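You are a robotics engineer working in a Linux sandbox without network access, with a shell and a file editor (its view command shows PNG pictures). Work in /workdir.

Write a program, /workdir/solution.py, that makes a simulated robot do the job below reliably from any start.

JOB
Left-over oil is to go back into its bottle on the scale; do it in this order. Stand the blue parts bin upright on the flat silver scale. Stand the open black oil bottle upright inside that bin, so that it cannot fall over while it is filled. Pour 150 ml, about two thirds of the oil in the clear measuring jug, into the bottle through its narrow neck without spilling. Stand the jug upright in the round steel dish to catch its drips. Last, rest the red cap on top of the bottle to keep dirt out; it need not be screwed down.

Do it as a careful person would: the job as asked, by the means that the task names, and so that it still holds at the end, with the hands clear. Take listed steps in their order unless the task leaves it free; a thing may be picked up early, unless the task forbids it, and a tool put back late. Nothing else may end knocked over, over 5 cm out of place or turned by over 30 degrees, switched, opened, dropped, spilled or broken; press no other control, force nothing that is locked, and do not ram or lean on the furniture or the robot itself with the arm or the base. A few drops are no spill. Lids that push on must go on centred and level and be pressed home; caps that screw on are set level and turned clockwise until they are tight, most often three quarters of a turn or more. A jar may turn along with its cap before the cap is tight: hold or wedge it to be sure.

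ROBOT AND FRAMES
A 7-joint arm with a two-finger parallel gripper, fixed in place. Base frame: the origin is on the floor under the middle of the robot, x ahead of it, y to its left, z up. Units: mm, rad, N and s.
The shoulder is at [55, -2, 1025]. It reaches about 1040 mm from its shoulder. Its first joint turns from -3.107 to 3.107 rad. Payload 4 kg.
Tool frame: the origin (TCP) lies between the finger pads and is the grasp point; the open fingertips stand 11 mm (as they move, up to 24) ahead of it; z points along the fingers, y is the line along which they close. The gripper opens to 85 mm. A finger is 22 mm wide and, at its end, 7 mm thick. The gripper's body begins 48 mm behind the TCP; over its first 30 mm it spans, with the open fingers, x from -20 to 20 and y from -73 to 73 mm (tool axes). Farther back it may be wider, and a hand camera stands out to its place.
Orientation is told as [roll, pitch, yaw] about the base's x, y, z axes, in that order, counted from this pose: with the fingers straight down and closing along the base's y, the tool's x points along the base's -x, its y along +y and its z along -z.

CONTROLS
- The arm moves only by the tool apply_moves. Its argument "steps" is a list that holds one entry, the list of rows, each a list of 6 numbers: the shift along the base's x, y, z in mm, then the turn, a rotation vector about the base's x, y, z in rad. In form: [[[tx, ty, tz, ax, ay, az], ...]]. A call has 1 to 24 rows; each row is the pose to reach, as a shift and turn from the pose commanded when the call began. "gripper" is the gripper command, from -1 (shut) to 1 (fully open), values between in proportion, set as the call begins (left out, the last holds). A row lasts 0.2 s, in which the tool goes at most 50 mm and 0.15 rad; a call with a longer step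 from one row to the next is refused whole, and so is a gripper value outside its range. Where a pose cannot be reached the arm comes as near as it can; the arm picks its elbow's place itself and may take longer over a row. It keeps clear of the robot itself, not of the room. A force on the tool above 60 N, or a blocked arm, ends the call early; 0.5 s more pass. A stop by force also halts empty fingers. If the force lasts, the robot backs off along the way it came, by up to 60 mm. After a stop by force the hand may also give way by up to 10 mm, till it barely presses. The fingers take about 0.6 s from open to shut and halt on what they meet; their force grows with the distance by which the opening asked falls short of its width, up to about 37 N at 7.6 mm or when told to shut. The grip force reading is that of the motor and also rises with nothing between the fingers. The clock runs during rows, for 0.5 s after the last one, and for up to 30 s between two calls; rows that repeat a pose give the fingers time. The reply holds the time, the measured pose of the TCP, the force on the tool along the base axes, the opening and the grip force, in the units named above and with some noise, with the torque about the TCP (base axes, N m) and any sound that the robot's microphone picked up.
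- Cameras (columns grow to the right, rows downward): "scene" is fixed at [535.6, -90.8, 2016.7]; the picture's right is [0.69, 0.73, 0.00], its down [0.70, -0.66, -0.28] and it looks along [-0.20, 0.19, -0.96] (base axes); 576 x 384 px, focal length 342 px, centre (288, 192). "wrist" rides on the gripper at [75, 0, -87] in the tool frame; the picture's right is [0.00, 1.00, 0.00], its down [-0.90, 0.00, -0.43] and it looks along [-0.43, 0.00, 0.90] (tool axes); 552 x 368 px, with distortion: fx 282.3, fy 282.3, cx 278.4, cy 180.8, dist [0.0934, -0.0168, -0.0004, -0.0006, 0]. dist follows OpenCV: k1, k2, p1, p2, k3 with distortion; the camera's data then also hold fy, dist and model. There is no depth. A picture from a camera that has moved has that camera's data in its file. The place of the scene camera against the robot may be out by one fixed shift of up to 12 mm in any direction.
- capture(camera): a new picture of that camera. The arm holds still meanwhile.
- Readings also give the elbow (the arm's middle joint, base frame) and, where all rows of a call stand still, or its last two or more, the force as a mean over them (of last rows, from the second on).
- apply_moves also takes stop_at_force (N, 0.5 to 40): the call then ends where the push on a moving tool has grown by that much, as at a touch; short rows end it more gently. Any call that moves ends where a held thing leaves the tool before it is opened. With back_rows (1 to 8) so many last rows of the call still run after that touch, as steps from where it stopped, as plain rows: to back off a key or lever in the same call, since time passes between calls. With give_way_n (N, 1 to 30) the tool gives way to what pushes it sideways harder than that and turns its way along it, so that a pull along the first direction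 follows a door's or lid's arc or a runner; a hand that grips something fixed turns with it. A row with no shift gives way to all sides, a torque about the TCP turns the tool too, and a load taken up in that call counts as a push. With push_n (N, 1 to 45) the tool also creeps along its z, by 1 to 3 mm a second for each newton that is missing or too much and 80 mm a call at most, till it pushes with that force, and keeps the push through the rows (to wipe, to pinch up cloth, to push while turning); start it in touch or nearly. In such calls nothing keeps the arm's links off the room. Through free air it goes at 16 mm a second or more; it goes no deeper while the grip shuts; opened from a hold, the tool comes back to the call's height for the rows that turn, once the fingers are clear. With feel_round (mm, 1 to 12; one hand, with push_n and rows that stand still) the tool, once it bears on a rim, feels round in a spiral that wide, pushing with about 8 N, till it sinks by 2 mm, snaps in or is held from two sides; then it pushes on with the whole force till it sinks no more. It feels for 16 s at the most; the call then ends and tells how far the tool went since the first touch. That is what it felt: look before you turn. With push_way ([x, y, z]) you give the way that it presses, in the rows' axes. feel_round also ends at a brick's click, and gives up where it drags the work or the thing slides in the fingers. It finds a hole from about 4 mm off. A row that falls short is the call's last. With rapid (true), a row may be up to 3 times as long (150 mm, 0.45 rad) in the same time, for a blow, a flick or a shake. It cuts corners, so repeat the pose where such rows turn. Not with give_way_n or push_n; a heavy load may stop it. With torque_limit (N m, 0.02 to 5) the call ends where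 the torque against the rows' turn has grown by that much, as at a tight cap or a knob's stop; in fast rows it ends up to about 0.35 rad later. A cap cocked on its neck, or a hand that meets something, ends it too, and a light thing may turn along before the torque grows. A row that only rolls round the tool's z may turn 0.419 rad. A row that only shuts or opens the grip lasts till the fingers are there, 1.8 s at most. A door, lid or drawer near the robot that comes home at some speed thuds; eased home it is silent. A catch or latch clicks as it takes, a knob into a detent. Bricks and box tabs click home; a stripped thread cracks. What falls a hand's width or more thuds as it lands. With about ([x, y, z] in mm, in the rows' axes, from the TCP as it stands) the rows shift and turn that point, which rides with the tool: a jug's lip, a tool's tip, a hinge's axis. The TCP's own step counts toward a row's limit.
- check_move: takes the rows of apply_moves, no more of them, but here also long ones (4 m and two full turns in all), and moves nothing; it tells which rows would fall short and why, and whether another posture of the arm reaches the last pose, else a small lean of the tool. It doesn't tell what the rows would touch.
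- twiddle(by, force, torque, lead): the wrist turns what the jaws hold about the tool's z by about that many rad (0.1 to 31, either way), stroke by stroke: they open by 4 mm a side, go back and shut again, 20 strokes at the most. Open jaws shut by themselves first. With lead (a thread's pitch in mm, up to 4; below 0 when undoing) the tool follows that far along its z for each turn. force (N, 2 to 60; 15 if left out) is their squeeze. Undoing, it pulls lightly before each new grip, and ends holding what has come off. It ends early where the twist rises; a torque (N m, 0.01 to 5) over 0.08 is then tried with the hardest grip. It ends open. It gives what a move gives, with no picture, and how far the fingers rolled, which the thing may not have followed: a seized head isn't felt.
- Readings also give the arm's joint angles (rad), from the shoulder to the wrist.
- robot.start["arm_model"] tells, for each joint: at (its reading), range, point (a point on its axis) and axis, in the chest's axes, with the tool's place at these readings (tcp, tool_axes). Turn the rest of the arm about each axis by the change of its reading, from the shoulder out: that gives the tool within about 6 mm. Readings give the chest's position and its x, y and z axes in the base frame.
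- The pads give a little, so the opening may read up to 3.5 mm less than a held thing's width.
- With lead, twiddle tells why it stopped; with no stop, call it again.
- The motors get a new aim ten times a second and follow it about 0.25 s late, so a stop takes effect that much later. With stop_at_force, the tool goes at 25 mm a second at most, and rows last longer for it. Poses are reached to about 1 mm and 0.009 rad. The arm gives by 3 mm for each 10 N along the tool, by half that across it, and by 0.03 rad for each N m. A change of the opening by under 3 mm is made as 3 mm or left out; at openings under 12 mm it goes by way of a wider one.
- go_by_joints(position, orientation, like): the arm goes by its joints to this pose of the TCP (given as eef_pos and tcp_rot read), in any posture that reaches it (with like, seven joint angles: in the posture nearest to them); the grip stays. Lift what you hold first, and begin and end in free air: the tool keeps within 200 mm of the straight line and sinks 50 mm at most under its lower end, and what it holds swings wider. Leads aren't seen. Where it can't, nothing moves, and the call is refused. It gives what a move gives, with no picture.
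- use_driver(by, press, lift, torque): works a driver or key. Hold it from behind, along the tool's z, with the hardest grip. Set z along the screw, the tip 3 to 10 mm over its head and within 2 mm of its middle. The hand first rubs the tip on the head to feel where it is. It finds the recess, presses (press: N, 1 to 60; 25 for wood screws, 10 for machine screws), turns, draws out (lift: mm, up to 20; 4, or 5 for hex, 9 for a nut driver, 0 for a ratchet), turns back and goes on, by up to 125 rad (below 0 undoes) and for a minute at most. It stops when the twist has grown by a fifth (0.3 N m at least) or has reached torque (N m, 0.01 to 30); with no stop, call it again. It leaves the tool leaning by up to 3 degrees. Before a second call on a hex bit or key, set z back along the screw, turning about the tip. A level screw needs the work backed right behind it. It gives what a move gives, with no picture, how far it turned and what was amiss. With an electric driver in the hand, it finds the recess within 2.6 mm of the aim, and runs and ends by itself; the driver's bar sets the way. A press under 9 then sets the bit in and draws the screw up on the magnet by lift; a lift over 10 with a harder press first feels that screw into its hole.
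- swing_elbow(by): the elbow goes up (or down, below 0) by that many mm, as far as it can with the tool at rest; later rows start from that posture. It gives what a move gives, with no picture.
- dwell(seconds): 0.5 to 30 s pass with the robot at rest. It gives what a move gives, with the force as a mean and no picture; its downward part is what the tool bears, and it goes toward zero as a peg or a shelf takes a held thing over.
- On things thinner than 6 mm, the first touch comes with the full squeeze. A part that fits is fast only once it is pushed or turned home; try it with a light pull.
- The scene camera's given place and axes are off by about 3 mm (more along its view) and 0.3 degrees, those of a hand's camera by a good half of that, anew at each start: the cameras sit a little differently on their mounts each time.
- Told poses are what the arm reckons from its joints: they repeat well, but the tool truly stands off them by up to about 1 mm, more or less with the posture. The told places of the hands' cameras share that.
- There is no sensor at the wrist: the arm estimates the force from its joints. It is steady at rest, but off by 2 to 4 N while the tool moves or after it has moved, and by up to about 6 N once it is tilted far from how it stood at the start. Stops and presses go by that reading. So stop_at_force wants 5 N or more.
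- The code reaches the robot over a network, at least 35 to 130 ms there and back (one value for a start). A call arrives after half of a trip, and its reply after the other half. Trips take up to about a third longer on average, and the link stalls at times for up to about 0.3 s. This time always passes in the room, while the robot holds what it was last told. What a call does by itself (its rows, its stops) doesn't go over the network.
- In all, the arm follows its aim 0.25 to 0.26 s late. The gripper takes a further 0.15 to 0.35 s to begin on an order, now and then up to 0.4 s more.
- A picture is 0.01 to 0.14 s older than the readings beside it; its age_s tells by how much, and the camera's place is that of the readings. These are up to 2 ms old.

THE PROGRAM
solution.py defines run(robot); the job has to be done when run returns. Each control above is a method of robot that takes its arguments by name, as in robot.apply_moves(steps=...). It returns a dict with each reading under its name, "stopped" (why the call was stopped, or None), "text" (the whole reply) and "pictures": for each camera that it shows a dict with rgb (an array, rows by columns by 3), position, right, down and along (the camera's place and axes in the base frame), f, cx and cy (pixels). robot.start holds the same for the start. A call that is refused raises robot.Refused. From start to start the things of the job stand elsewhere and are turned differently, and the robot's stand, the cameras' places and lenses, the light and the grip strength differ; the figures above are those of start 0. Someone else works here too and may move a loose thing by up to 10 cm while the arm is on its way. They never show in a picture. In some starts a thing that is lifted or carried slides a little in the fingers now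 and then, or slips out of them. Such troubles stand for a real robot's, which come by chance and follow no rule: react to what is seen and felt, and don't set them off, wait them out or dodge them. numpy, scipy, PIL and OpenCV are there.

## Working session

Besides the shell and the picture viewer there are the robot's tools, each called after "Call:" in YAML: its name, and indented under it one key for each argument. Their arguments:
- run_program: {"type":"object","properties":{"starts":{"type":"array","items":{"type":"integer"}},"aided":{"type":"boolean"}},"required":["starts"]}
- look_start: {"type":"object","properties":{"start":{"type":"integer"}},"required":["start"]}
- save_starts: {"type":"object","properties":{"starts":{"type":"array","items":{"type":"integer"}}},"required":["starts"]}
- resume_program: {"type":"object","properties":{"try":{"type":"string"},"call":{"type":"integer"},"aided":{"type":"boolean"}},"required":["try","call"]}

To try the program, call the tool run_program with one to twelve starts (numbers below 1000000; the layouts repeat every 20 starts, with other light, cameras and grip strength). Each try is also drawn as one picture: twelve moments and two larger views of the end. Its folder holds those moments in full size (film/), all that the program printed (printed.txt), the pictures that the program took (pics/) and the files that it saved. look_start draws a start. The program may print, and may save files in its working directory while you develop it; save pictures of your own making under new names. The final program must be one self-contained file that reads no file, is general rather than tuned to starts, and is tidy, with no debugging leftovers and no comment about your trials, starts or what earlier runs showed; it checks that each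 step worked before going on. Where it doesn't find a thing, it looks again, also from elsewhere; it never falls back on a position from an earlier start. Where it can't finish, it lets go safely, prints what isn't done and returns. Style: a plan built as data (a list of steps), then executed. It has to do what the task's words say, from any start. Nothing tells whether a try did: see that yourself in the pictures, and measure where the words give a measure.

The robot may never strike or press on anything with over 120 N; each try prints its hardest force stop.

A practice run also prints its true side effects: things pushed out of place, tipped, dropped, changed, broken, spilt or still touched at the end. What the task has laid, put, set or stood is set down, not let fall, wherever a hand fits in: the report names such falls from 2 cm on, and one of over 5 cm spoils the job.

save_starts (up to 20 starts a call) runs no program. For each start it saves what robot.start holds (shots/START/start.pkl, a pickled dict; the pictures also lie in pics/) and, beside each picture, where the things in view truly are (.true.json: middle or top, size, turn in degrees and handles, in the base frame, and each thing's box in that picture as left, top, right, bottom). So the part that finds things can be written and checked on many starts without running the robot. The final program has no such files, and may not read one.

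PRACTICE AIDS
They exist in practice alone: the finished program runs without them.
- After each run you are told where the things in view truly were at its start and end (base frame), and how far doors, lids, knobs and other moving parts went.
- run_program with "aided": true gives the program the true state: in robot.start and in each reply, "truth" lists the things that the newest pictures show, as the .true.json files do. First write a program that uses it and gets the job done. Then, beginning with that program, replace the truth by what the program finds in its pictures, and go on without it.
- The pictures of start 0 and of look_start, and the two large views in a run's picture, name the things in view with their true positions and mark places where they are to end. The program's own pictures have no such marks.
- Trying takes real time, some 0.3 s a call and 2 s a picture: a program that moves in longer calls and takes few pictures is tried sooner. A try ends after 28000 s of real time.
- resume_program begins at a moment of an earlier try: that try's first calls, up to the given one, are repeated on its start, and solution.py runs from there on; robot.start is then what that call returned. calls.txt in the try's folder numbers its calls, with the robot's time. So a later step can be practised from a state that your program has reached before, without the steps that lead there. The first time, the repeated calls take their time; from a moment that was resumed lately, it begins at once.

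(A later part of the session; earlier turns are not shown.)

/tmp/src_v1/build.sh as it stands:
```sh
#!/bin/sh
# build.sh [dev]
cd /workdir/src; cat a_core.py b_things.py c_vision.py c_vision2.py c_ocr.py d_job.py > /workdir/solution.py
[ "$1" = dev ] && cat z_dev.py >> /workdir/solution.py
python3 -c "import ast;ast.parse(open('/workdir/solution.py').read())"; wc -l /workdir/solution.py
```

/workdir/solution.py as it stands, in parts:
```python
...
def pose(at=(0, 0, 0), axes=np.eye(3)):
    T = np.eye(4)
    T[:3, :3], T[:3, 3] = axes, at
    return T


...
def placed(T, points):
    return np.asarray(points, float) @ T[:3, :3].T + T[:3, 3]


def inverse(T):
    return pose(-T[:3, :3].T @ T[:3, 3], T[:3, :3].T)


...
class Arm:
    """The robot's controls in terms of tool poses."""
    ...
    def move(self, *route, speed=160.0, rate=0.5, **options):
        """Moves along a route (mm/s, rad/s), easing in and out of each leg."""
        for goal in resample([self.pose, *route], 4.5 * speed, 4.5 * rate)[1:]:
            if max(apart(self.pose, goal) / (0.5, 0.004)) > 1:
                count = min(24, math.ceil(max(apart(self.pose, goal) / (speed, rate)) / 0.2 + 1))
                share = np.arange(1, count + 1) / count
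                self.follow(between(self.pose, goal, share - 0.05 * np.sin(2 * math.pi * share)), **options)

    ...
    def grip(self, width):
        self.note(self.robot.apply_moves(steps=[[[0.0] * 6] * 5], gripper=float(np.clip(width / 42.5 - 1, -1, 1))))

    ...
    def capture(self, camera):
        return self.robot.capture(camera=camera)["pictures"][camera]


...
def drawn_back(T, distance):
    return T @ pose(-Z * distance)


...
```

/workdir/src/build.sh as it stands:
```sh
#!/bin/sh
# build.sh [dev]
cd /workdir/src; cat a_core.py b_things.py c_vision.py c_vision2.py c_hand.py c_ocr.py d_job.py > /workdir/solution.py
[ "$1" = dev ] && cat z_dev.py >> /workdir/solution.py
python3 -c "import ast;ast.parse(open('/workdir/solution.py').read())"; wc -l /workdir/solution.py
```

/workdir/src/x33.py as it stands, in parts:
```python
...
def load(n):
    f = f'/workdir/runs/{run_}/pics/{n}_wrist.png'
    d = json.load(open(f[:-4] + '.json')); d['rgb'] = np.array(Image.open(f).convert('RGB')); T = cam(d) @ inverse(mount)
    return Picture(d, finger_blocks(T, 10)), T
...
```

```bash
cd /workdir/src; cat c_vision.py; cat z_dev.py; cat x33.py logs.sh
```

```text
# ---------------------------------------------------------------- pictures

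class Picture:
    """A camera's picture, split into channels that hardly depend on brightness and colour cast."""

    def __init__(self, data, hiding=()):
        self.eye = np.array(data["position"], float)
        self.axes = np.array([data["right"], data["down"], data["along"]], float)
        self.focal = np.array([data["f"], data.get("fy", data["f"])])
        self.centre = np.array([data["cx"], data["cy"]]) - 0.5
        self.lens = data.get("dist", (0, 0, 0, 0, 0))
        self.rgb = np.asarray(data["rgb"], np.float32)
        red, green, blue = np.moveaxis(np.log(cv2.GaussianBlur(self.rgb, (0, 0), 0.6) + 15), 2, 0)
        self.channels = {"light": (red + green + blue) / 3, "warm light": red, "cold light": blue, "blue": blue - red,
                         "red": red - green, "yellow": green - blue, "green": green - (red + blue) / 2}
        self.open = np.ones(red.shape, np.float32)
        self.open[:2] = self.open[-2:] = self.open[:, :2] = self.open[:, -2:] = 0
        for corners in hiding:
            cv2.fillConvexPoly(self.open, cv2.convexHull(np.round(self.project(corners)).astype(np.int32)), 0)
        self.blurred = {}

    def project(self, points):
        local = (points - self.eye) @ self.axes.T
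        x, y = np.moveaxis(local[..., :2] / np.maximum(local[..., 2:], 5), -1, 0)
        k1, k2, p1, p2, k3 = self.lens
        r2 = np.minimum(x * x + y * y, 2.5)
        gain = 1 + r2 * (k1 + r2 * (k2 + r2 * k3))
        bent = [x * gain + 2 * p1 * x * y + p2 * (r2 + 2 * x * x), y * gain + p1 * (r2 + 2 * y * y) + 2 * p2 * x * y]
        return np.stack(bent, -1) * self.focal + self.centre

    def zoom(self, point):
        """Pixels to the mm at a point."""
        return self.focal[0] / max((point - self.eye) @ self.axes[2], 40)

    def grain(self, point, size=0.8):
        """The blur, in pixels, that suits details of a size in mm at a point."""
        return max(0.75, round(4 * size * self.zoom(point)) / 4)

    @staticmethod
    def sample(image, pixels):
        flat = pixels.astype(np.float32).reshape(-1, pixels.shape[-2], 2)
        return cv2.remap(image, flat, None, cv2.INTER_LINEAR).reshape(pixels.shape[:-1] + image.shape[2:])

    def channel(self, name, blur):
        if (name, blur) not in self.blurred:
            self.blurred[name, blur] = cv2.GaussianBlur(self.channels[name], (0, 0), blur)
        return self.blurred[name, blur]

    def normals(self, T, stroke):
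        """Where a stroke of a thing at pose T lies in the picture, and the way outwards from it."""
        pixels = self.project(placed(T, stroke.points))
        along = unit(self.project(placed(T, stroke.points + stroke.tangents)) - pixels + 1e-9)
        return pixels, np.stack([-along[:, 1], along[:, 0]], 1)

    def contrast(self, cue, pixels, normals, blur):
        """How clearly the picture shows a cue at these places; about 1 or more where it is plain."""
        image, reach = self.channel(cue.channel, blur), (blur + 0.8) * normals
        inside, outside = self.sample(image, pixels - reach), self.sample(image, pixels + reach)
        if cue.kind == "line":
            return (self.sample(image, pixels) - (inside + outside) / 2 - 0.3 * np.abs(inside - outside)) / cue.size
        return np.abs(inside - outside) / cue.size if cue.kind == "edge" else (inside - outside) / cue.size

    def sharpness(self, cue, pixels, normals, blur):
        """From 0 to 1, how far a cue is plain, peaks at these very places, and runs along the contour."""
        here, before, beyond = (np.maximum(self.contrast(cue, pixels + step * (blur + 2) * normals, normals, blur), 0)
                                for step in (0, -1, 1))
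        askew = np.abs(self.contrast(cue, pixels, normals[:, ::-1] * (1, -1), blur))
        return np.tanh(1.5 * here) * np.clip(1.5 - (np.maximum(before, beyond) + 1.8 * askew) / (here + 1e-6), 0, 1)


# ---------------------------------------------------------------- how the things look

@dataclass(frozen=True)
class Cue:
    """A "step" of this size from outside to inside, an "edge" either way, or a thin "line"."""
    channel: str
    size: float
    kind: str = "step"


@dataclass
class Stroke:
    """Points along a contour in a thing's frame; seen from the camera, its inside lies to the left."""
    cue: Cue
    points: np.ndarray
    tangents: np.ndarray
    weight: float = 1.0
    exact: bool = True


def closed(line):
    return np.vstack([line, line[:1]])


def loop(cue, corners, count, steps=None, **more):
    points = spaced(closed(corners), 3 * count, steps)
    return Stroke(cue, points[1::3], unit(points[2::3] - points[::3]), **more)


def ring(radius, z, x=0.0):
    return rounded(radius, radius, radius, z, 48, x)


def block(*ranges):
    return np.stack(np.meshgrid(*ranges), -1).reshape(-1, len(ranges)).astype(float)


def silhouette(cue, parts, eye, count, **more):
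    """The outline of a union of convex parts, as seen from `eye`."""
    along = unit(np.vstack(parts).mean(0) - eye)
    right = unit(np.cross(along, (0.3, 0.9, 0.1)))
    axes = np.array([right, np.cross(along, right), along])

    def flat(points):
        local = (points - eye) @ axes.T
        return 1000 * local[:, :2] / np.maximum(local[:, 2:], 5)

    rims = [part[cv2.convexHull(flat(part).astype(np.float32), clockwise=True, returnPoints=False)[:, 0]]
            for part in parts]
    steps = [steps_along(closed(flat(rim))) for rim in rims]
    points, tangents = [], []
    for i, rim in enumerate(rims):
        outline = loop(cue, rim, math.ceil(count * sum(steps[i]) / max(map(sum, steps))), steps[i])
        free = np.ones(len(outline.points), bool)
        for other in rims[:i] + rims[i + 1:]:
            corners = flat(other)
            sides, to = unit(np.roll(corners, -1, 0) - corners), flat(outline.points)[:, None] - corners
            free &= (sides[:, 0] * to[..., 1] - sides[:, 1] * to[..., 0]).max(1) > -0.5
        points.append(outline.points[free])
        tangents.append(outline.tangents[free])
    return Stroke(cue, np.vstack(points), np.vstack(tangents), **more)


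BIN_WALLS = [np.vstack([block((64 * side, 75 * side), (-113.5, 113.5), 0),
                        block((64 * side, 74.5 * side), (-117, 117), 124.5)]) for side in (-1, 1)]
BIN_WALLS += [np.vstack([block((-75, 75), 113.5, 0), block((-74.5, 74.5), (112, 117), 124.5)]),
              np.vstack([block((-75, 75), (-113.5, 113.5), 0), block((-74, 74), (-117, 114), 67)])]
BOTTLE_BODY = np.vstack([rounded(*section, 48) for section in
                         [(51, 24, 16, 0), (54, 26, 18, 8), (55.5, 28.5, 19, 141), (55.5, 25.5, 19, 157),
                          (38, 22.5, 18, 175), (22, 19, 18, 190)]])
BOTTLE_NECK = np.vstack([ring(17, 188), ring(17, 210)])
CAP_SHELL = np.vstack([ring(20.3, 0), ring(20.3, 19), ring(18.3, 22)])
JUG_HANDLE = [np.vstack([block(58, (-10, 10), (127, 139)), block(89, (-10, 10), (125, 134)),
                         block(98, (-10, 10), 122.5)]),
              np.vstack([block((90.5, 99), (-10, 10), 122.5), block((88, 95.5), (-6, 6), 36)])]


def jug_rim():
    angle = all_round(120)
    radius = 59.3 + 11.2 * np.exp(-((angle - math.pi) / 0.3) ** 2)
    return np.stack([radius * np.cos(angle), radius * np.sin(angle), np.full(120, 145.0)], 1)


def bin_strokes(eye):
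    return [silhouette(Cue("blue", 0.35), BIN_WALLS, eye, 70)]


def scale_strokes(eye):
    display, button = rounded(30, 12, 0.1, 18, 40, 1) + (0, -86, 0), ring(9, 21, 56) + (0, -86, 0)
    return [loop(Cue("light", 0.3), rounded(84, 108.6, 14, 18, 120), 70),
            loop(Cue("green", 0.05), display, 14, weight=0.2, exact=False),
            loop(Cue("light", -0.4), button, 8, weight=0.2)]


def bottle_strokes(eye):
    return [silhouette(Cue("cold light", -0.3), [BOTTLE_BODY, BOTTLE_NECK], eye, 60),
            loop(Cue("cold light", -0.2), ring(16.5, 210), 36, weight=0.6)]


def jug_strokes(eye):
    oil = np.vstack([ring(47, 3), ring(48.3, 31)])
    return [loop(Cue("light", 0.03, "line"), jug_rim(), 120),
            silhouette(Cue("light", 0.08, "edge"), JUG_HANDLE, eye, 30, weight=0.3, exact=False),
            silhouette(Cue("yellow", 0.2), [oil], eye, 40, weight=0.7, exact=False)]


def dish_strokes(eye):
    return [loop(Cue("light", 0.25), ring(75.5, 41), 60),
            loop(Cue("light", 0.15, "edge"), ring(63, 14), 40, weight=0.4)]


def cap_strokes(eye):
    return [silhouette(Cue("red", 0.3), [CAP_SHELL], eye, 48)]


@dataclass(frozen=True)
class Looks:
    strokes: Callable     # the contours for an eye at a given place in the thing's frame
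    patch: Cue            # the patch of colour by which it is spotted, with its radius and height
    radius: float
    height: float
    detail: float         # the size of what a first, coarse search has to make out
    period: float         # the turn after which it looks the same; 0 for a round thing
    sure: float           # the match from which a fit is believed
    slack: float = 0.025  # the share by which its distance may seem to be off


LOOKS = {
    "bin": Looks(bin_strokes, Cue("blue", 0.35), 100, 100, 4, 2 * math.pi, 0.42),
    "scale": Looks(scale_strokes, Cue("light", 0.4), 95, 18, 4, 2 * math.pi, 0.55),
    "bottle": Looks(bottle_strokes, Cue("warm light", -0.8), 42, 130, 2, math.pi, 0.38),
    "jug": Looks(jug_strokes, Cue("yellow", 0.4), 48, 25, 1.2, 2 * math.pi, 0.22),
    "dish": Looks(dish_strokes, Cue("light", 0.4), 70, 20, 2, 0, 0.3),
    "cap": Looks(cap_strokes, Cue("red", 0.3), 21, 15, 2, 0, 0.45, slack=0.07),
}


def strokes_of(name, T, picture):
    return [s for s in LOOKS[name].strokes(placed(inverse(T), picture.eye)) if len(s.points)]


# ======== development only
import pickle, time as _time
np.set_printoptions(suppress=True, linewidth=200)
NAMES = {'bin': 'parts bin', 'bottle': 'motor oil bottle', 'jug': 'measuring jug', 'cap': 'lid', 'scale': 'kitchen scale', 'dish': 'steel parts dish'}
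def log(*a):
    with open('log.txt', 'a') as f: print(*a, file=f)
def true_poses(truth):
    raw = {t['name']: t for t in truth or []}; out = {}
    for k, n in NAMES.items():
        if n in raw:
            t = raw[n]; T = standing(t['centre'][0], t['centre'][1], t['foot_top_z'][0], math.radians(t['yaw']))
            out[k] = T @ pose((-14, 0, 0)) if k == 'jug' else T
    if 'scale' not in out and 'kitchen scale pan' in raw:
        t = raw['kitchen scale pan']; out['scale'] = standing(*t['top'][:2], 860, math.radians(t['yaw'])) @ pose((0, -18, 0))
    if 'dish' not in out and 'dish' in raw: out['dish'] = standing(*raw['dish']['top'][:2], 860, 0)
    return out
class Dev: n = 0; T = {}; job = None; label = 'x'; raw = {}; touched = set(); clock = 0
def _wrap(cls, name, before=None, after=None):
    f = getattr(cls, name)
    def g(s, *a, **k):
        if before: before(s, *a)
        r = f(s, *a, **k)
        if after: after(s, r, *a)
        return r
    setattr(cls, name, g)
def _capture(s, camera):
    rep = s.robot.capture(camera=camera); Dev.n += 1; j = Dev.job; now = true_poses(rep.get('truth')); Dev.raw = {t['name']: t for t in rep.get('truth') or []}
    if j.held: Dev.touched.add(j.held)
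    for k, T in now.items():
        if k in Dev.T and k not in Dev.touched and level_distance(T, Dev.T[k]) > 5: log('MOVED', Dev.n, Dev.label, k, (T - Dev.T[k])[:3, 3].round(0), round(math.degrees(yaw_of(T) - yaw_of(Dev.T[k]))), 'tcp', s.pose[:3, 3].round(0), 'at', T[:3, 3].round(0), 't', rep.get('clock'))
    Dev.T.update(now)
    pickle.dump(dict(pic=rep['pictures'][camera], pose=s.pose, joints=s.joints, width=s.width, truth=rep.get('truth'), all=dict(Dev.T), scene=dict(j.things), held=j.held, grip=j.grip), open(f'p{Dev.n:02d}_{Dev.label}{"_s" if camera == "scene" else ""}.pkl', 'wb'))
    return rep['pictures'][camera]
Arm.capture = _capture
def _err(name, T):
    if name not in Dev.T: return ''
    G = Dev.T[name]; p = LOOKS[name].period or 1e-9
    return f"{(T - G)[:3, 3].round(1)} {math.degrees((yaw_of(T) - yaw_of(G) + p / 2) % p - p / 2):.1f}"
def _label(l): Dev.label = l
def _init(s, r, robot): Dev.job = s; Dev.T = true_poses(robot.start.get('truth'))
_wrap(Job, '__init__', after=_init)
_wrap(Job, 'survey', lambda s, *a: _label('survey'))
_wrap(Job, 'look_down', lambda s, n, *a: _label('find_' + n), lambda s, r, n, *a: log('look', Dev.n, n, r is not None, Dev.m, r is not None and _err(n, r), 'LEAN' if r is not None and r[2, 2] < .999 else ''))
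_wrap(Job, 'pinpoint', after=lambda s, r, n: log('pinpoint', n, _err(n, s.things[n])))
_wrap(Job, 'check_place', lambda s, n: _label('near_' + n), lambda s, r, n: log('near', Dev.n, n, Dev.m))
_wrap(Job, 'keep_track', lambda s: _label('track'), lambda s, r: r and log('TRACK', Dev.n, [(n, _err(n, s.things[n])) for n in r]))
_wrap(Job, 'weigh', lambda s: _label('read'), lambda s, r: log('weigh', r, s.unweighed and s.unweighed[0] and round(math.degrees(s.unweighed[0]), 1) or ''))
_wrap(Job, 'lower', after=lambda s, r, *a: log('touch', s.held, round(r, 1)))
_wrap(Arm, 'jump', after=lambda s, r, T, q: r or log('REFUSED', T[:3, 3].round(0), s.joints, q.round(2)))
_wrap(Job, 'let_go', lambda s, *a: s.held and log('RECOVER', s.held, s.arm.width, s.arm.pose[:3, 3].round(0)))
_best_fit, _best_stance, _reading = best_fit, best_stance, grams_shown
def best_fit(*a): r = _best_fit(*a); Dev.m = round(float(r.match), 2); return r
def best_stance(*a): r = _best_stance(*a); Dev.m = round(float(r.match), 2); return r
def grams_shown(p, S):
    r = max(reading(p, S, d, b) for d in (3, 4) for b in (2, 3.5, 5)); log('ocr', Dev.n, round(float(r[0]), 2), round(float(r[1]), 2), r[2]); return _reading(p, S)
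_held_fit = held_fit
def held_fit(*a): r = _held_fit(*a); Dev.hm = r.match; return r
def _lip(s, r):
    j = Dev.job; t = Dev.raw.get(NAMES['jug'])
    if t:
        C = inverse(j.carried()); e = placed(C, t['centre']) - [14, 0, 72.5]; h = placed(C, t['handles'][0]) - [94.6, 0, 80]
        true = np.array([e[1] + (e[1] - h[1]) * 86 / 80, e[2]]); log('lip', Dev.n, round(float(Dev.hm), 2), s.drift[1:].round(0), true.round(0), t['tilt'])
        Dev.lips.append([Dev.hm, *(s.drift[1:] - true), *true, *(r[0][1:] - true)])
Dev.lips = []
def _portion(s, r, yaw):
    L = np.array(Dev.lips); Dev.lips = []
    if len(L): log('pouring', 'm', L[:, 0].min().round(2), 'err', np.abs(L[:, 1:3]).max(0).round(), 'true', np.abs(L[:, 3:5]).max(0).round(), 'lag', np.abs(L[1:, 5:]).max(0).round())
_wrap(LipWatch, 'look', after=_lip); _wrap(LipWatch, '__init__', lambda s, *a: _label('held')); _wrap(Job, 'pour_portion', after=_portion)
"""Replays LipWatch on saved pictures: x33.py run side lean slid first n..."""
import sys, glob, json, math, pickle
import numpy as np, cv2
sys.path.insert(0, '/workdir')
from solution import *
from PIL import Image
import solution; _ag = solution.agreement
solution.agreement = lambda p, f, poses: np.concatenate([_ag(p, f, part) for part in np.array_split(poses, len(poses) // 20000 + 1)])
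np.set_printoptions(suppress=True, linewidth=200, precision=1)
run_, ns = sys.argv[1], sys.argv[2:]
st = pickle.load(open(f'/workdir/shots/{run_.split("start")[1]}/start.pkl', 'rb'))
cam = lambda d: pose(d['position'], Rotation.from_matrix(np.array([d['right'], d['down'], d['along']]).T).as_matrix())
tool0 = pose(st['eef_pos'], Rotation.from_euler('xyz', st['tcp_rot']).as_matrix() @ TOOL_DOWN)
mount = inverse(tool0) @ cam(st['pictures']['wrist'])
def load(n):
    f = f'/workdir/runs/{run_}/pics/{n}_wrist.png'
    d = json.load(open(f[:-4] + '.json')); d['rgb'] = np.array(Image.open(f).convert('RGB')); T = cam(d) @ inverse(mount)
    return Picture(d, finger_blocks(T, 10)), T
P, T = load(ns[0])
grips = [HANDLING['jug'].loaded(g) for g, _ in HANDLING['jug'].grips]
g = max(grips, key=lambda g: (T @ inverse(g))[2, 2])
fit = held_fit(P, T @ inverse(g) @ pose(-10 * Z), (3, 5, 14, .055, 0, .055)); k = placed(fit.pose, KNUCKLE) - KNUCKLE - 10 * Z
print('first', round(fit.match, 2), 'knuckle', k, 'rot', np.degrees(Rotation.from_matrix(fit.pose[:3, :3]).as_rotvec()))
base = pose(k * (1, 0, 1)); ims = []
for n in ns:
    P, T = load(n); J = T @ inverse(g) @ base; out = f'{n} tilt {math.degrees(math.acos(min(1, J[2, 2]))):.0f} lip {placed(J, LIP)}'
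    im = P.rgb.astype(np.uint8).copy()
    for spread, col in (((0, 5, 13, .055, 0, .055), (255, 0, 0)), ((0, 12, 16, .16, 0, .16), (0, 255, 0))):
        fit = held_fit(P, J @ pose(-6 * Z), spread); F = J @ pose(-6 * Z) @ fit.pose
        out += f' | m {fit.match:.2f} lip {placed(fit.pose, LIP) - LIP - 6 * Z} kn {placed(fit.pose, KNUCKLE) - KNUCKLE - 6 * Z} r {np.degrees(Rotation.from_matrix(fit.pose[:3, :3]).as_rotvec())[::2]}'
        for p in P.project(placed(F, held_contours(placed(inverse(F), P.eye)).reshape(-1, 3))): cv2.circle(im, tuple(np.round(p).astype(int).tolist()), 1, col, -1)
    print(out); cv2.putText(im, n, (3, 14), 0, .5, (255, 255, 0), 1); ims.append(cv2.resize(im[:, :360], None, fx=1.3, fy=1.3, interpolation=cv2.INTER_CUBIC))
ims = ims[:8]; ims += [0 * ims[0]] * (-len(ims) % 4)
Image.fromarray(np.vstack([np.hstack(ims[i:i + 4]) for i in range(0, len(ims), 4)])).save('/tmp/m.png')
#!/bin/sh
# logs.sh run-prefix [pattern]: compact logs
for d in /workdir/runs/$1_start*; do echo "== ${d##*start}: $(grep -E "${2:-FAULT|REFUSED|TRACK|LEAN|MOVED|RECOVER|touch|pouring|weigh|inhand|False [0-9.]+ \[|near.*True}" $d/log.txt | sed 's/  */ /g; s/touch /t./; s/pouring /P/; s/inhand /I/; s/weigh /W/; s/\[ /[/' | tr '\n' ';')"; done
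```

```bash
cd /workdir/runs; ls | tail -30; for s in 147302 63866 392125; do echo == $s; cat 044_start$s/printed.txt | head -30; done; ls 044_start392125
```

```text
041_start517368
041_start612340
041_start702645
041_start83449
041_start871903
041_start945127
042_start118757
042_start215873
042_start349035
042_start428190
042_start452979
042_start587614
042_start661296
042_start76531
042_start794318
042_start903452
043_start159084
043_start330462
043_start76531
043_start903452
044_start147302
044_start270543
044_start392125
044_start459648
044_start536720
044_start628389
044_start63866
044_start714907
044_start805284
044_start981461
== 147302
Poured 160 ml by the scale.
All steps are done.
== 63866
Could not yet stand the bottle in the bin: the arm stopped: stopped in row 10: the held thing left the tool; the commanded pose is now the measured one.
Could not yet stand the bottle in the bin: the arm fell short of a pose.
Could not yet pour 150 ml of oil into the bottle: did not find the jug.
Could not yet pour 150 ml of oil into the bottle: did not find the jug.
Could not yet pour 150 ml of oil into the bottle: did not find the jug.
Could not yet pour 150 ml of oil into the bottle: did not find the jug.
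Could not yet pour 150 ml of oil into the bottle: did not find the jug.
Could not yet pour 150 ml of oil into the bottle: did not find the jug.
Could not yet pour 150 ml of oil into the bottle: did not find the jug.
Could not yet pour 150 ml of oil into the bottle: did not find the jug.
Could not yet pour 150 ml of oil into the bottle: did not find the jug.
Could not yet pour 150 ml of oil into the bottle: did not find the jug.
Poured 62 ml by the scale.
Not done: pour 150 ml of oil into the bottle; stand the jug in the dish; rest the cap on the bottle.
== 392125
Could not yet stand the bottle in the bin: the arm stopped: stopped in row 4: the held thing left the tool; the commanded pose is now the measured one.
Could not yet stand the bottle in the bin: did not find the bottle.
Could not yet stand the bottle in the bin: did not find the bottle.
Could not yet stand the bottle in the bin: did not find the bottle.
Could not yet stand the bottle in the bin: did not find the bottle.
Could not yet stand the bottle in the bin: did not find the bottle.
Could not yet stand the bottle in the bin: did not find the bottle.
Could not yet stand the bottle in the bin: did not find the bottle.
Could not yet stand the bottle in the bin: did not find the bottle.
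Could not yet stand the bottle in the bin: did not find the bottle.
Poured 0 ml by the scale.
Not done: stand the bottle in the bin; pour 150 ml of oil into the bottle; stand the jug in the dish; rest the cap on the bottle.
calls.txt
film
film.png
pics
printed.txt
solution.py
```

```bash
cd /workdir/runs; grep -n "left the tool" */calls.txt | cut -c1-260 | head -40; echo; sed -n 1,4p 044_start392125/calls.txt | cut -c1-400
```

```text
1 0.1 s capture
2 6.5 s capture
3 10.0 s apply_moves
4 20.6 s go_by_joints
```

```bash
cd /workdir/runs; grep -l "left the tool" */printed.txt | while read f; do echo "$f: $(grep 'left the tool' $f | sed 's/Could not yet //; s/: the arm stopped: stopped in/ /; s/: the held.*//' | tr '\n' ';')"; done
```

```text
021_start26/printed.txt: TROUBLE the arm stopped: stopped in row 5;
023_start109/printed.txt: stand the bin on the scale  row 14;
025_start109/printed.txt: stand the bottle in the bin  row 5;
025_start117/printed.txt: rest the cap on the bottle  row 6;
028_start159/printed.txt: stand the bin on the scale  row 3;
032_start73211/printed.txt: rest the cap on the bottle  row 4;
039_start117/printed.txt: rest the cap on the bottle  row 7;
040_start117/printed.txt: rest the cap on the bottle  row 14;
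041_start612340/printed.txt: stand the bottle in the bin  row 6;
043_start76531/printed.txt: rest the cap on the bottle  row 4;
044_start270543/printed.txt: stand the bottle in the bin  row 6;stand the bottle in the bin  row 6;
044_start392125/printed.txt: stand the bottle in the bin  row 4;
044_start536720/printed.txt: rest the cap on the bottle  row 6;
044_start63866/printed.txt: stand the bottle in the bin  row 10;
```

```bash
cd /workdir/runs; for n in bin bottle jug; do echo "== $n"; for f in */log.txt; do v=$(grep -E "^touch $n " $f | awk '{printf "%s ", $3}'); m=$(grep -E "^touch $n " $f | awk '{if ($3>3.5) c++} END {print c+0}'); [ "$m" -gt 0 ] && echo -n "${f%/log.txt}: $v| "; done; echo; done; ls */log.txt | wc -l
```

```text
== bin
016_start3: [-1. | 021_start21: [1.9 | 021_start26: [-1.1 | 021_start31: [1. | 021_start37: [ | 021_start52: [-0.1 | 021_start75: [-1. | 023_start105: 7.7 | 023_start108: 11.5 | 023_start112: 29.4 | 023_start113: 5.0 | 025_start112: 6.5 | 025_start114: 4.8 | 025_start117: 7.5 | 026_start140: 12.1 | 026_start142: 8.5 | 026_start145: 29.6 | 028_start141: 3.7 0.1 1.0 | 028_start155: 11.9 41.1 4.6 | 029_start153: 26.8 1.1 | 029_start161: 31.1 2.7 | 029_start170: 26.3 1.5 | 033_start109: 4.4 | 033_start117: 9.5 | 033_start205: 3.7 | 033_start206: 10.0 | 033_start73211: 36.6 | 035_start143: 11.0 | 035_start205: 6.7 | 035_start73211: 8.5 | 038_start117: 11.7 | 
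== bottle
016_start3: [-1.6 | 021_start31: [ | 021_start37: [-0.5 | 021_start52: [-0.3 | 021_start75: [ | 022_start100: 14.6 | 022_start101: 3.8 | 022_start103: 3.7 | 024_start119: 5.2 | 024_start120: 7.8 | 025_start133: 4.8 | 025_start143: 4.0 | 028_start155: 7.5 | 028_start159: 4.2 | 032_start73211: 6.9 | 033_start205: 8.0 | 033_start73211: 6.1 | 035_start143: 7.8 | 
== jug
016_start3: [-0.1 | 021_start31: [ | 021_start37: [ | 021_start52: [ | 021_start75: [ | 022_start100: 17.2 0.0 0.7 -0.3 -0.0 0.1 -0.2 | 023_start108: 3.2 2.3 5.1 8.0 21.5 | 023_start112: 1.7 4.8 4.8 -0.6 13.7 | 024_start108: 3.3 7.4 17.1 0.2 -0.2 0.1 1.4 2.3 6.1 | 024_start117: 5.6 0.5 5.7 9.0 12.8 | 024_start119: 4.6 1.5 23.6 8.2 -0.9 -0.2 0.0 | 024_start120: 4.6 2.7 13.4 1.3 3.4 1.5 19.6 | 025_start109: 0.5 4.3 9.5 3.5 11.4 | 025_start112: 6.9 -0.8 5.9 6.7 16.1 | 025_start114: 0.7 -0.0 0.3 4.0 2.5 0.1 21.3 | 025_start117: 3.7 0.5 9.5 -0.1 0.0 4.0 4.1 | 025_start133: 0.4 -0.3 6.0 -0.2 16.0 | 025_start143: 0.3 -1.0 0.5 9.3 16.4 | 026_start140: 3.8 8.9 10.6 14.7 1.1 7.8 21.4 | 026_start142: 0.4 -0.0 0.2 5.0 16.0 | 026_start145: 1.2 -0.3 0.0 2.4 32.1 | 026_start159: 0.7 3.4 3.0 11.8 -0.1 6.9 8.8 5.7 -1.3 27.8 3.4 1.4 | 028_start155: 8.5 15.0 2.7 3.4 -0.3 8.8 | 028_start159: 0.3 -0.2 25.6 5.9 -0.1 5.9 22.7 | 032_start73211: -0.2 5.0 8.6 4.3 16.9 | 033_start109: 3.0 3.7 2.9 6.0 9.0 | 033_start117: 3.2 0.9 28.9 1.9 -0.6 3.5 11.9 | 033_start143: 19.1 1.2 18.7 0.4 0.0 0.3 | 033_start205: 0.1 3.5 -0.1 15.3 12.6 | 033_start206: 2.1 0.1 7.5 6.4 5.9 | 033_start73211: 0.8 0.4 3.9 8.4 18.8 | 035_start109: 0.4 0.1 0.1 -0.4 14.3 | 035_start117: 5.8 3.5 13.0 0.5 0.6 6.6 11.4 | 035_start143: 3.0 5.8 0.0 -0.1 14.3 | 035_start205: -0.4 -0.2 6.5 4.9 22.7 | 035_start206: 1.1 2.6 8.4 4.2 0.5 | 035_start73211: 0.0 12.1 12.2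 0.2 0.9 -0.0 7.4 | 
86
```

```bash
cd /workdir/runs; sed -n 60,100p 044_start392125/calls.txt | tr '\n' ';'; echo; ls 044_start392125/pics | grep png | head -40 | tr '\n' ' '; cat ../src/x32.py; cat ../src/z_resume.py; cat ../src/z_fault.py
```

```text
60 128.2 s go_by_joints;61 129.4 s apply_moves;62 129.5 s capture;63 131.1 s apply_moves;64 136.0 s go_by_joints;65 137.8 s apply_moves;66 138.7 s apply_moves;67 138.8 s capture;68 140.5 s apply_moves;69 143.3 s apply_moves;70 145.3 s apply_moves;71 147.1 s apply_moves;72 147.1 s capture;73 149.9 s apply_moves;74 152.1 s apply_moves;75 153.6 s apply_moves;76 153.7 s capture;77 158.4 s go_by_joints;78 160.4 s apply_moves;79 160.4 s capture;80 162.0 s apply_moves;81 167.2 s go_by_joints;82 168.3 s apply_moves;83 168.4 s capture;84 170.3 s apply_moves;85 172.4 s go_by_joints;86 173.5 s apply_moves;87 173.6 s capture;88 176.4 s apply_moves;89 179.3 s go_by_joints;90 180.5 s apply_moves;91 180.6 s capture;92 187.7 s go_by_joints;93 188.7 s apply_moves;94 188.8 s capture;95 193.4 s go_by_joints;96 195.2 s apply_moves;97 195.2 s capture;98 195.3 s capture;99 202.2 s go_by_joints;100 203.2 s apply_moves;
000_scene.png 000_wrist.png 001_scene.png 002_scene.png 007_wrist.png 012_wrist.png 017_wrist.png 022_wrist.png 028_wrist.png 035_scene.png 040_scene.png 052_wrist.png 057_wrist.png 059_scene.png 062_wrist.png 068_wrist.png 072_wrist.png 078_wrist.png 084_wrist.png 090_scene.png 094_scene.png 097_wrist.png 102_wrist.png 107_wrist.png 111_wrist.png 115_wrist.png 118_scene.png 119_wrist.png 122_scene.png 123_wrist.png 126_scene.png 127_wrist.png 130_scene.png 131_wrist.png 133_scene.png 134_wrist.png 137_scene.png 138_wrist.png 139_scene.png 142_wrist.png from PIL import Image, ImageDraw
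import glob, sys
ns=sys.argv[2:]; W,H=480,320
M=Image.new('RGB',(W*4,H*-(-len(ns)//4)))
for i,n in enumerate(ns):
    im=Image.open(glob.glob(f'/workdir/runs/{sys.argv[1]}/pics/{n}_*.png')[0]).convert('RGB').resize((W,H),Image.LANCZOS); ImageDraw.Draw(im).text((4,4),n,fill='yellow'); M.paste(im,(i%4*W,i//4*H))
M.save('/tmp/m.png')

# ======== resume at the cap step (development only)
def _survey(s, _=None):
    _label('survey'); s.arm.grip(85); s.arm.move(at_height(s.arm.pose, max(s.arm.pose[2, 3], FREE_AIR))); s.arm.capture('scene')
    d = pickle.load(open('@PKL@', 'rb')); s.things = dict(d['scene']); s.homes = dict(s.things); s.poured = 137
PLAN[:5] = [PLAN[0]._replace(do=_survey)]

# ======== fault injection (development only)
_rng = np.random.default_rng(int(_time.time() * 1000) % 2 ** 31); _done = set()
def _once(key):
    if key in _done: return False
    _done.add(key); return True
def _jolt(s, name):
    for _ in range(200):
        a, r = _rng.uniform(0, 6.3), _rng.uniform(45, 100); T = shifted(s.things[name] @ standing(0, 0, 0, _rng.uniform(-.3, .3)), r * np.array([math.cos(a), math.sin(a), 0]))
        if gap(placed(T, skin(name)[:, :3]), s.others(name)).min() > 12: break
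    log('FAULT', name, (T - s.things[name])[:3, 3].round(0)); s.things[name] = T
MODE = '@MODE@'
if MODE == 'pick':
    _wrap(Job, 'approach', lambda s, n, o: _once(n) and _jolt(s, n))
if MODE == 'target':
    _wrap(Job, 'pick', after=lambda s, r, n, o: n in ('bin', 'jug') and _once(n) and _jolt(s, HANDLING[n].target))
if MODE == 'drop':
    _lower = Job.lower
    def lower(s, goal, above=HOVER):
        if s.held in ('bin', 'bottle') and _once(s.held):
            home = s.homes[s.held]; way = unit((home - goal)[:3, 3] * (1, 1, 0))
            by = way * _rng.uniform(50, 150) if s.held == 'bin' else np.append(_rng.uniform(-30, 30, 2), 0); log('FAULT drop', s.held, by.round(0))
            s.arm.move(shifted(s.arm.pose, by)); s.arm.move(shifted(goal @ s.grip, by + Z * 25), speed=60); s.arm.grip(HANDLING[s.held].opening); s.arm.grip(0); s.check_grip(); raise Trouble('dropped')
        return _lower(s, goal, above)
    Job.lower = lower
```

```bash
cd /workdir/src; python3 x32.py 044_start392125 072 078 084 090 094 097 102 107
```

```text
(no output)
```

View /tmp/m.png

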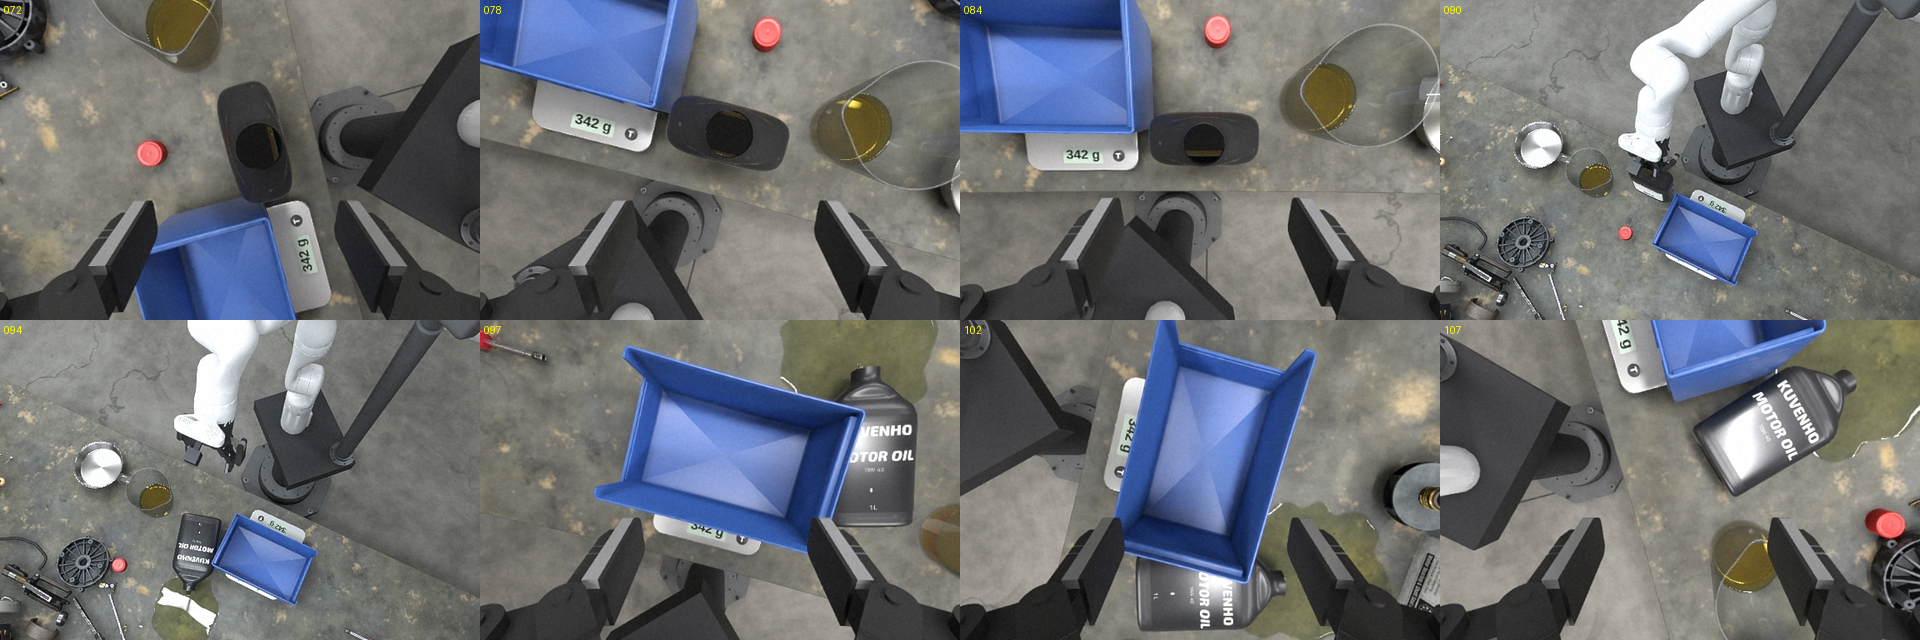

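```bash
cd /workdir; python3 - <<'E'
import json,glob
f=sorted(glob.glob('shots/147302/**/*.true.json',recursive=True)); print(f)
d=json.load(open(f[0]))
for t in (d if isinstance(d,list) else d.get('things',d)):
    if any(k in t['name'] for k in ('bottle','lid','jug','bin')): print(t)
E
cat src/c_aided.py | head -40; ls src/old dev 2>/dev/null | head -50
```

```text
['shots/147302/pics/000_scene.true.json', 'shots/147302/pics/000_wrist.true.json']
{'name': 'parts bin', 'centre': [177.0, 417.0, 922.0], 'size': [150.0, 235.0, 125.0], 'yaw': -45.0, 'tilt': 0, 'foot_top_z': [860.0, 985.0], 'handles': [[96.0, 336.0, 925.0]], 'box': [220, 279, 302, 338]}
{'name': 'motor oil bottle', 'centre': [431.0, 106.0, 971.0], 'size': [117.0, 58.0, 223.0], 'yaw': -45.0, 'tilt': 0, 'foot_top_z': [860.0, 1083.0], 'box': [253, 161, 274, 205]}
{'name': 'measuring jug', 'centre': [597.0, 11.0, 932.0], 'size': [173.0, 120.0, 145.0], 'yaw': -45.0, 'tilt': 0, 'foot_top_z': [860.0, 1005.0], 'handles': [[654.0, -46.0, 940.0]], 'box': [226, 108, 262, 160]}
{'name': 'lid', 'centre': [552.0, 198.0, 871.0], 'size': [40.0, 40.0, 22.0], 'yaw': -45.0, 'tilt': 0, 'foot_top_z': [860.0, 882.0], 'box': [218, 182, 230, 193]}


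import pickle
np.set_printoptions(suppress=True, linewidth=200)
NAMES = {'bin': 'parts bin', 'bottle': 'motor oil bottle', 'jug': 'measuring jug', 'cap': 'lid', 'scale': 'kitchen scale', 'dish': 'steel parts dish'}
LOG = []
def log(*a):
    with open('log.txt', 'a') as f: print(*a, file=f)
def true_poses(truth):
    raw = {t['name']: t for t in truth or []}; out = {}
    for k, n in NAMES.items():
        if n in raw:
            t = raw[n]; T = standing(t['centre'][0], t['centre'][1], t['foot_top_z'][0], math.radians(t['yaw']))
            out[k] = T @ pose((-14, 0, 0)) if k == 'jug' else T
    if 'scale' not in out and 'kitchen scale pan' in raw:
        t = raw['kitchen scale pan']; out['scale'] = standing(*t['top'][:2], 860, math.radians(t['yaw'])) @ pose((0, -18, 0))
    if 'dish' not in out and 'dish' in raw: out['dish'] = standing(*raw['dish']['top'][:2], 860, 0)
    return out
class Eyes:
    def __init__(s, arm): s.arm = arm; s.n = 0; s.T = true_poses(arm.robot.start.get('truth'))
    def snap(s, label, scene, cam='wrist'):
        rep = s.arm.robot.capture(camera=cam); s.n += 1; s.raw = {t['name']: t for t in rep.get('truth', [])}
        now = true_poses(rep.get('truth')); s.T.update(now)
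        if 'pictures' in rep:
            pickle.dump(dict(pic=rep['pictures'][cam], pose=s.arm.pose, joints=s.arm.joints, width=s.arm.width, truth=rep.get('truth'), all=dict(s.T), scene=scene), open(f'p{s.n:02d}_{label}.pkl', 'wb'))
        for k, T in now.items():
            if k in scene and not label.startswith('grip_' + k) and np.linalg.norm(T[:2, 3] - scene[k][:2, 3]) > 6: log('MOVED', s.n, label, k, (T - scene[k])[:3, 3].round(0), round(math.degrees(yaw_of(T) - yaw_of(scene[k]))), 'tcp', s.arm.pose[:3, 3].round(0), 'at', T[:3, 3].round(0), 't', rep.get('clock'))
        return now
    def survey(s): s.snap('scene', {}, 'scene'); return dict(s.T)
    def find(s, name, near, scene): return s.snap('find_' + name, scene).get(name, s.T[name])
    def grip_on(s, name, grip, scene):
        s.snap('grip_' + name, scene); t = s.raw.get(NAMES[name])
        if t:
            off = placed(grip @ inverse(s.arm.pose), t['centre']) - [14 * (name == 'jug'), 0, t['size'][2] / 2]
            log('grip', name, s.arm.width, off.round(1), 'tilt', t['tilt'], 'believed', round(math.degrees(math.acos(min(1, (s.arm.pose @ inverse(grip))[2, 2]))), 1))
        return grip
    def read(s, scale): s.snap('read', {'scale': scale}); return 0
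dev:
core.py
disp.py
exp1.py
exp2.py
exp3.py
exp4.py
exp_common.py
lib0.py
mont.py
vis0.py

src/old:
a_core.py
b_things.py
c_aided.py
c_ocr.py
c_vision.py
c_vision2.py
d_job.py
ev_ocr.py
ev_scene.py
ev_wrist.py
fake.py
ocrdata.py
setsigns.py
tune.py
tune_ocr.py
vh.py
x1.py
x2.py
x3.py
x4.py
x5.py
z_dev.py
```

```bash
cd /workdir; python3 - <<'E'
from PIL import Image
a=Image.open('runs/044_start392125/pics/097_wrist.png').crop((370,30,552,250)).resize((728,880),Image.BICUBIC)
b=Image.open('runs/044_start392125/pics/107_wrist.png').crop((270,30,490,220)).resize((880,760),Image.BICUBIC)
M=Image.new('RGB',(1608,880));M.paste(a,(0,0));M.paste(b,(728,0));M.save('/tmp/m.png')
E
```

```text
(no output)
```

View /tmp/m.png

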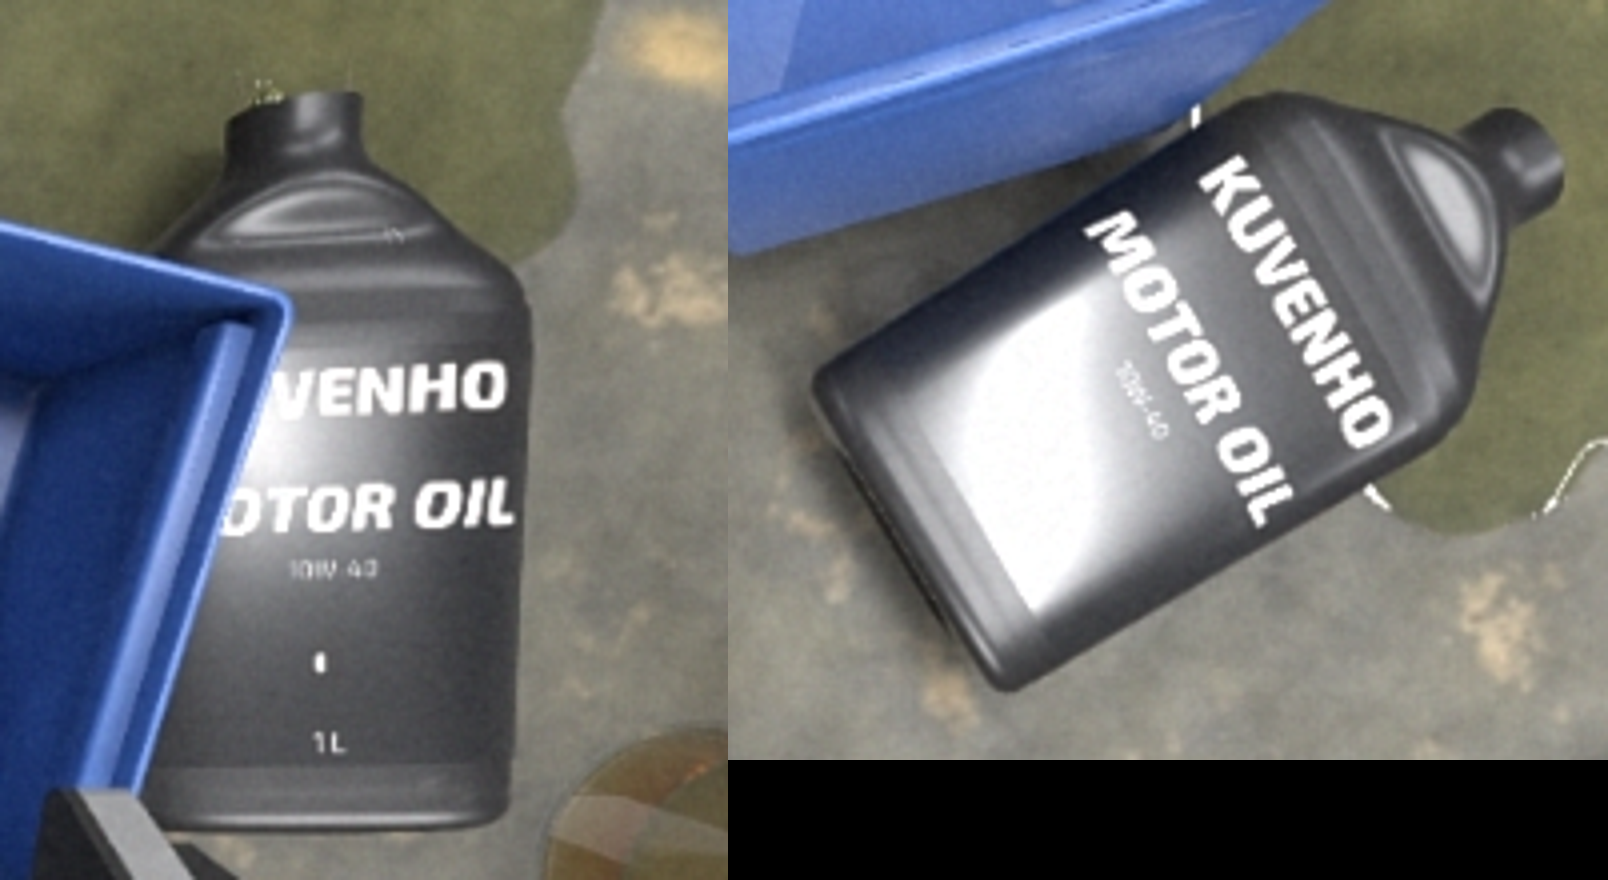

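```bash
cd /workdir; cp solution.py src/final_v3.py.txt; sed -n 268,292p runs/044_start63866/calls.txt | tr '\n' ';'; echo; ls runs/044_start63866/pics | grep png | sed -n 45,85p | tr '\n' ' '
cd src; ./build.sh; cat >> ../solution.py <<'E'

np.set_printoptions(suppress=True, linewidth=200, precision=1)
def run(robot):
    arm = Arm(robot)
    def show(label):
        for cam in ('wrist', 'scene'):
            r = robot.capture(camera=cam)
            for t in r.get('truth') or []:
                if 'jug' in t['name']: print(label, cam, t['centre'], t['yaw'], t['tilt'], t['foot_top_z'], t['handles'], 'in tool', placed(inverse(arm.pose), t['centre']), placed(inverse(arm.pose), t['handles'][0]))
        print(label, 'tcp', arm.pose[:3, 3], 'z', arm.pose[:3, 2] * 100, 'y', arm.pose[:3, 1] * 100, arm.width, r['contact_force'])
    show('touched')
    arm.grip(26); show('open')
    for i in range(5):
        arm.move(drawn_back(arm.pose, 14), speed=90); show(f'back{i}')
E
```

```text
268 536.8 s apply_moves;269 539.2 s apply_moves;270 540.2 s apply_moves;271 544.5 s apply_moves;272 545.9 s apply_moves;273 552.2 s apply_moves;274 554.6 s apply_moves;275 554.7 s capture;276 557.2 s apply_moves;277 559.6 s apply_moves;278 560.6 s apply_moves;279 561.8 s apply_moves;280 565.9 s apply_moves;281 568.7 s apply_moves;282 570.3 s apply_moves;283 574.3 s apply_moves;284 576.3 s apply_moves;285 577.9 s apply_moves;286 580.1 s apply_moves;287 580.2 s capture;288 585.6 s go_by_joints;289 588.0 s apply_moves;290 589.3 s apply_moves;291 589.4 s capture;292 591.1 s apply_moves;
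236_wrist.png 239_wrist.png 241_wrist.png 243_wrist.png 245_wrist.png 247_wrist.png 249_wrist.png 251_wrist.png 254_wrist.png 256_wrist.png 266_wrist.png 278_wrist.png 287_wrist.png 291_wrist.png 293_wrist.png 295_wrist.png 297_wrist.png 299_wrist.png 301_wrist.png 303_wrist.png 305_wrist.png 315_wrist.png 328_scene.png 332_wrist.png 336_wrist.png 340_wrist.png 345_wrist.png 349_wrist.png 353_wrist.png 358_wrist.png 361_scene.png 362_wrist.png 365_scene.png 366_wrist.png 369_scene.png 370_wrist.png 373_scene.png 374_wrist.png 377_scene.png 378_wrist.png 381_scene.png 1635 /workdir/solution.py
```

Call:
resume_program:
  try: "044_start63866"
  call: 283
  aided: true

```text
start 63866: the program crashed; ended at 575 s after 2 calls; force stops 0; side effects: jug is still touched; picture: runs/046_start63866/film.png
truly, at the start (base frame, mm): parts bin middle [212.0, 453.0, 922.0], turned -45.0 degrees; kitchen scale pan top [380.0, 324.0, 878.0], turned -45.0 degrees; motor oil bottle middle [467.0, 141.0, 971.0], turned -45.0 degrees; tub top [212.0, 453.0, 864.0], turned -45.0 degrees; measuring jug middle [633.0, 46.0, 932.0], turned -45.0 degrees; dish top [757.0, -106.0, 874.0], turned -45.0 degrees; lid middle [587.0, 233.0, 871.0], turned -45.0 degrees; kitchen scale tare button middle [346.0, 211.0, 879.0], slid to -0.0 (shut 0.0, open 2.0); kitchen scale middle [368.0, 311.0, 869.0], turned -45.0 degrees
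truly, at the end (base frame, mm): parts bin middle [382.0, 339.0, 940.0], turned -135.0 degrees; motor oil bottle middle [381.0, 338.0, 993.0], turned -45.0 degrees; measuring jug middle [628.0, 41.0, 940.0], turned -48.0 degrees; dish top [757.0, -106.0, 874.0], turned -45.0 degrees; lid middle [587.0, 233.0, 871.0], turned -45.0 degrees; steel parts dish middle [757.0, -106.0, 881.0], turned -45.0 degrees; pump seal plate middle [864.0, 165.0, 894.0], turned -60.0 degrees; flange nut middle [811.0, 251.0, 863.0], turned -45.0 degrees; chrome cap nut middle [824.0, 247.0, 868.0], turned -35.0 degrees; long brass screw middle [805.0, 259.0, 863.0], turned -121.0 degrees; front puller jaw middle [962.0, 194.0, 873.0], turned to -0.3 degrees (shut -6.0, open 28.0); puller spindle middle [970.0, 222.0, 886.0], slid to 0.0 (shut -60.0, open 2.0); bearing puller middle [1017.0, 175.0, 903.0], turned -45.0 degrees; puller screw middle [1050.0, 142.0, 897.0], turned to -0.0 degrees (shut -14400.0, open 480.0); rear puller jaw middle [998.0, 230.0, 873.0], turned to -0.0 degrees (shut -6.0, open 28.0); pressure switch middle [1062.0, 121.0, 873.0], turned -47.0 degrees
truly, parts that move: kitchen scale tare button slides from 0 (shut) to 2 (open) mm: -0 at the start, -0 to -0 on the way, -0 at the end; front puller jaw turns from -6 (shut) to 28 (open) degrees: -0.3 at the start, -0.3 to -0.3 on the way, -0.3 at the end; puller spindle slides from -60 (shut) to 2 (open) mm: 0 at the start, 0 to 0 on the way, 0 at the end; puller screw turns from -14400 (shut) to 480 (open) degrees: -0 at the start, -0 to -0 on the way, -0 at the end; rear puller jaw turns from -6 (shut) to 28 (open) degrees: -0 at the start, -0 to -0 on the way, -0 at the end
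touched wrist [628.0, 41.0, 940.0] -48.0 10 [857.0, 1023.0] [[683.0, -17.0, 948.0]] in tool [-28.1 -79.6  18.1] [-19.3  -0.   11.1]
touched scene [628.0, 41.0, 940.0] -48.0 10 [857.0, 1023.0] [[683.0, -17.0, 948.0]] in tool [-28.1 -79.6  18.1] [-19.3  -0.   11.1]
Traceback (most recent call last):
  File "solution.py", line 1646, in run
    show('touched')
    ~~~~^^^^^^^^^^^
  File "solution.py", line 1645, in show
    print(label, 'tcp', arm.pose[:3, 3], 'z', arm.pose[:3, 2] * 100, 'y', arm.pose[:3, 1] * 100, arm.width, r['contact_force'])
                                                                                                            ~^^^^^^^^^^^^^^^^^
KeyError: 'contact_force'
```

```bash
cd /workdir; sed -i "s/, arm.width, r\['contact_force'\])/, arm.width)/; s/for cam in ('wrist', 'scene'):/for cam in ('wrist',):/" solution.py; tail -12 solution.py | cut -c1-100
```

```text
def run(robot):
    arm = Arm(robot)
    def show(label):
        for cam in ('wrist',):
            r = robot.capture(camera=cam)
            for t in r.get('truth') or []:
                if 'jug' in t['name']: print(label, cam, t['centre'], t['yaw'], t['tilt'], t['foot_t
        print(label, 'tcp', arm.pose[:3, 3], 'z', arm.pose[:3, 2] * 100, 'y', arm.pose[:3, 1] * 100,
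    show('touched')
    arm.grip(26); show('open')
    for i in range(5):
        arm.move(drawn_back(arm.pose, 14), speed=90); show(f'back{i}')
```

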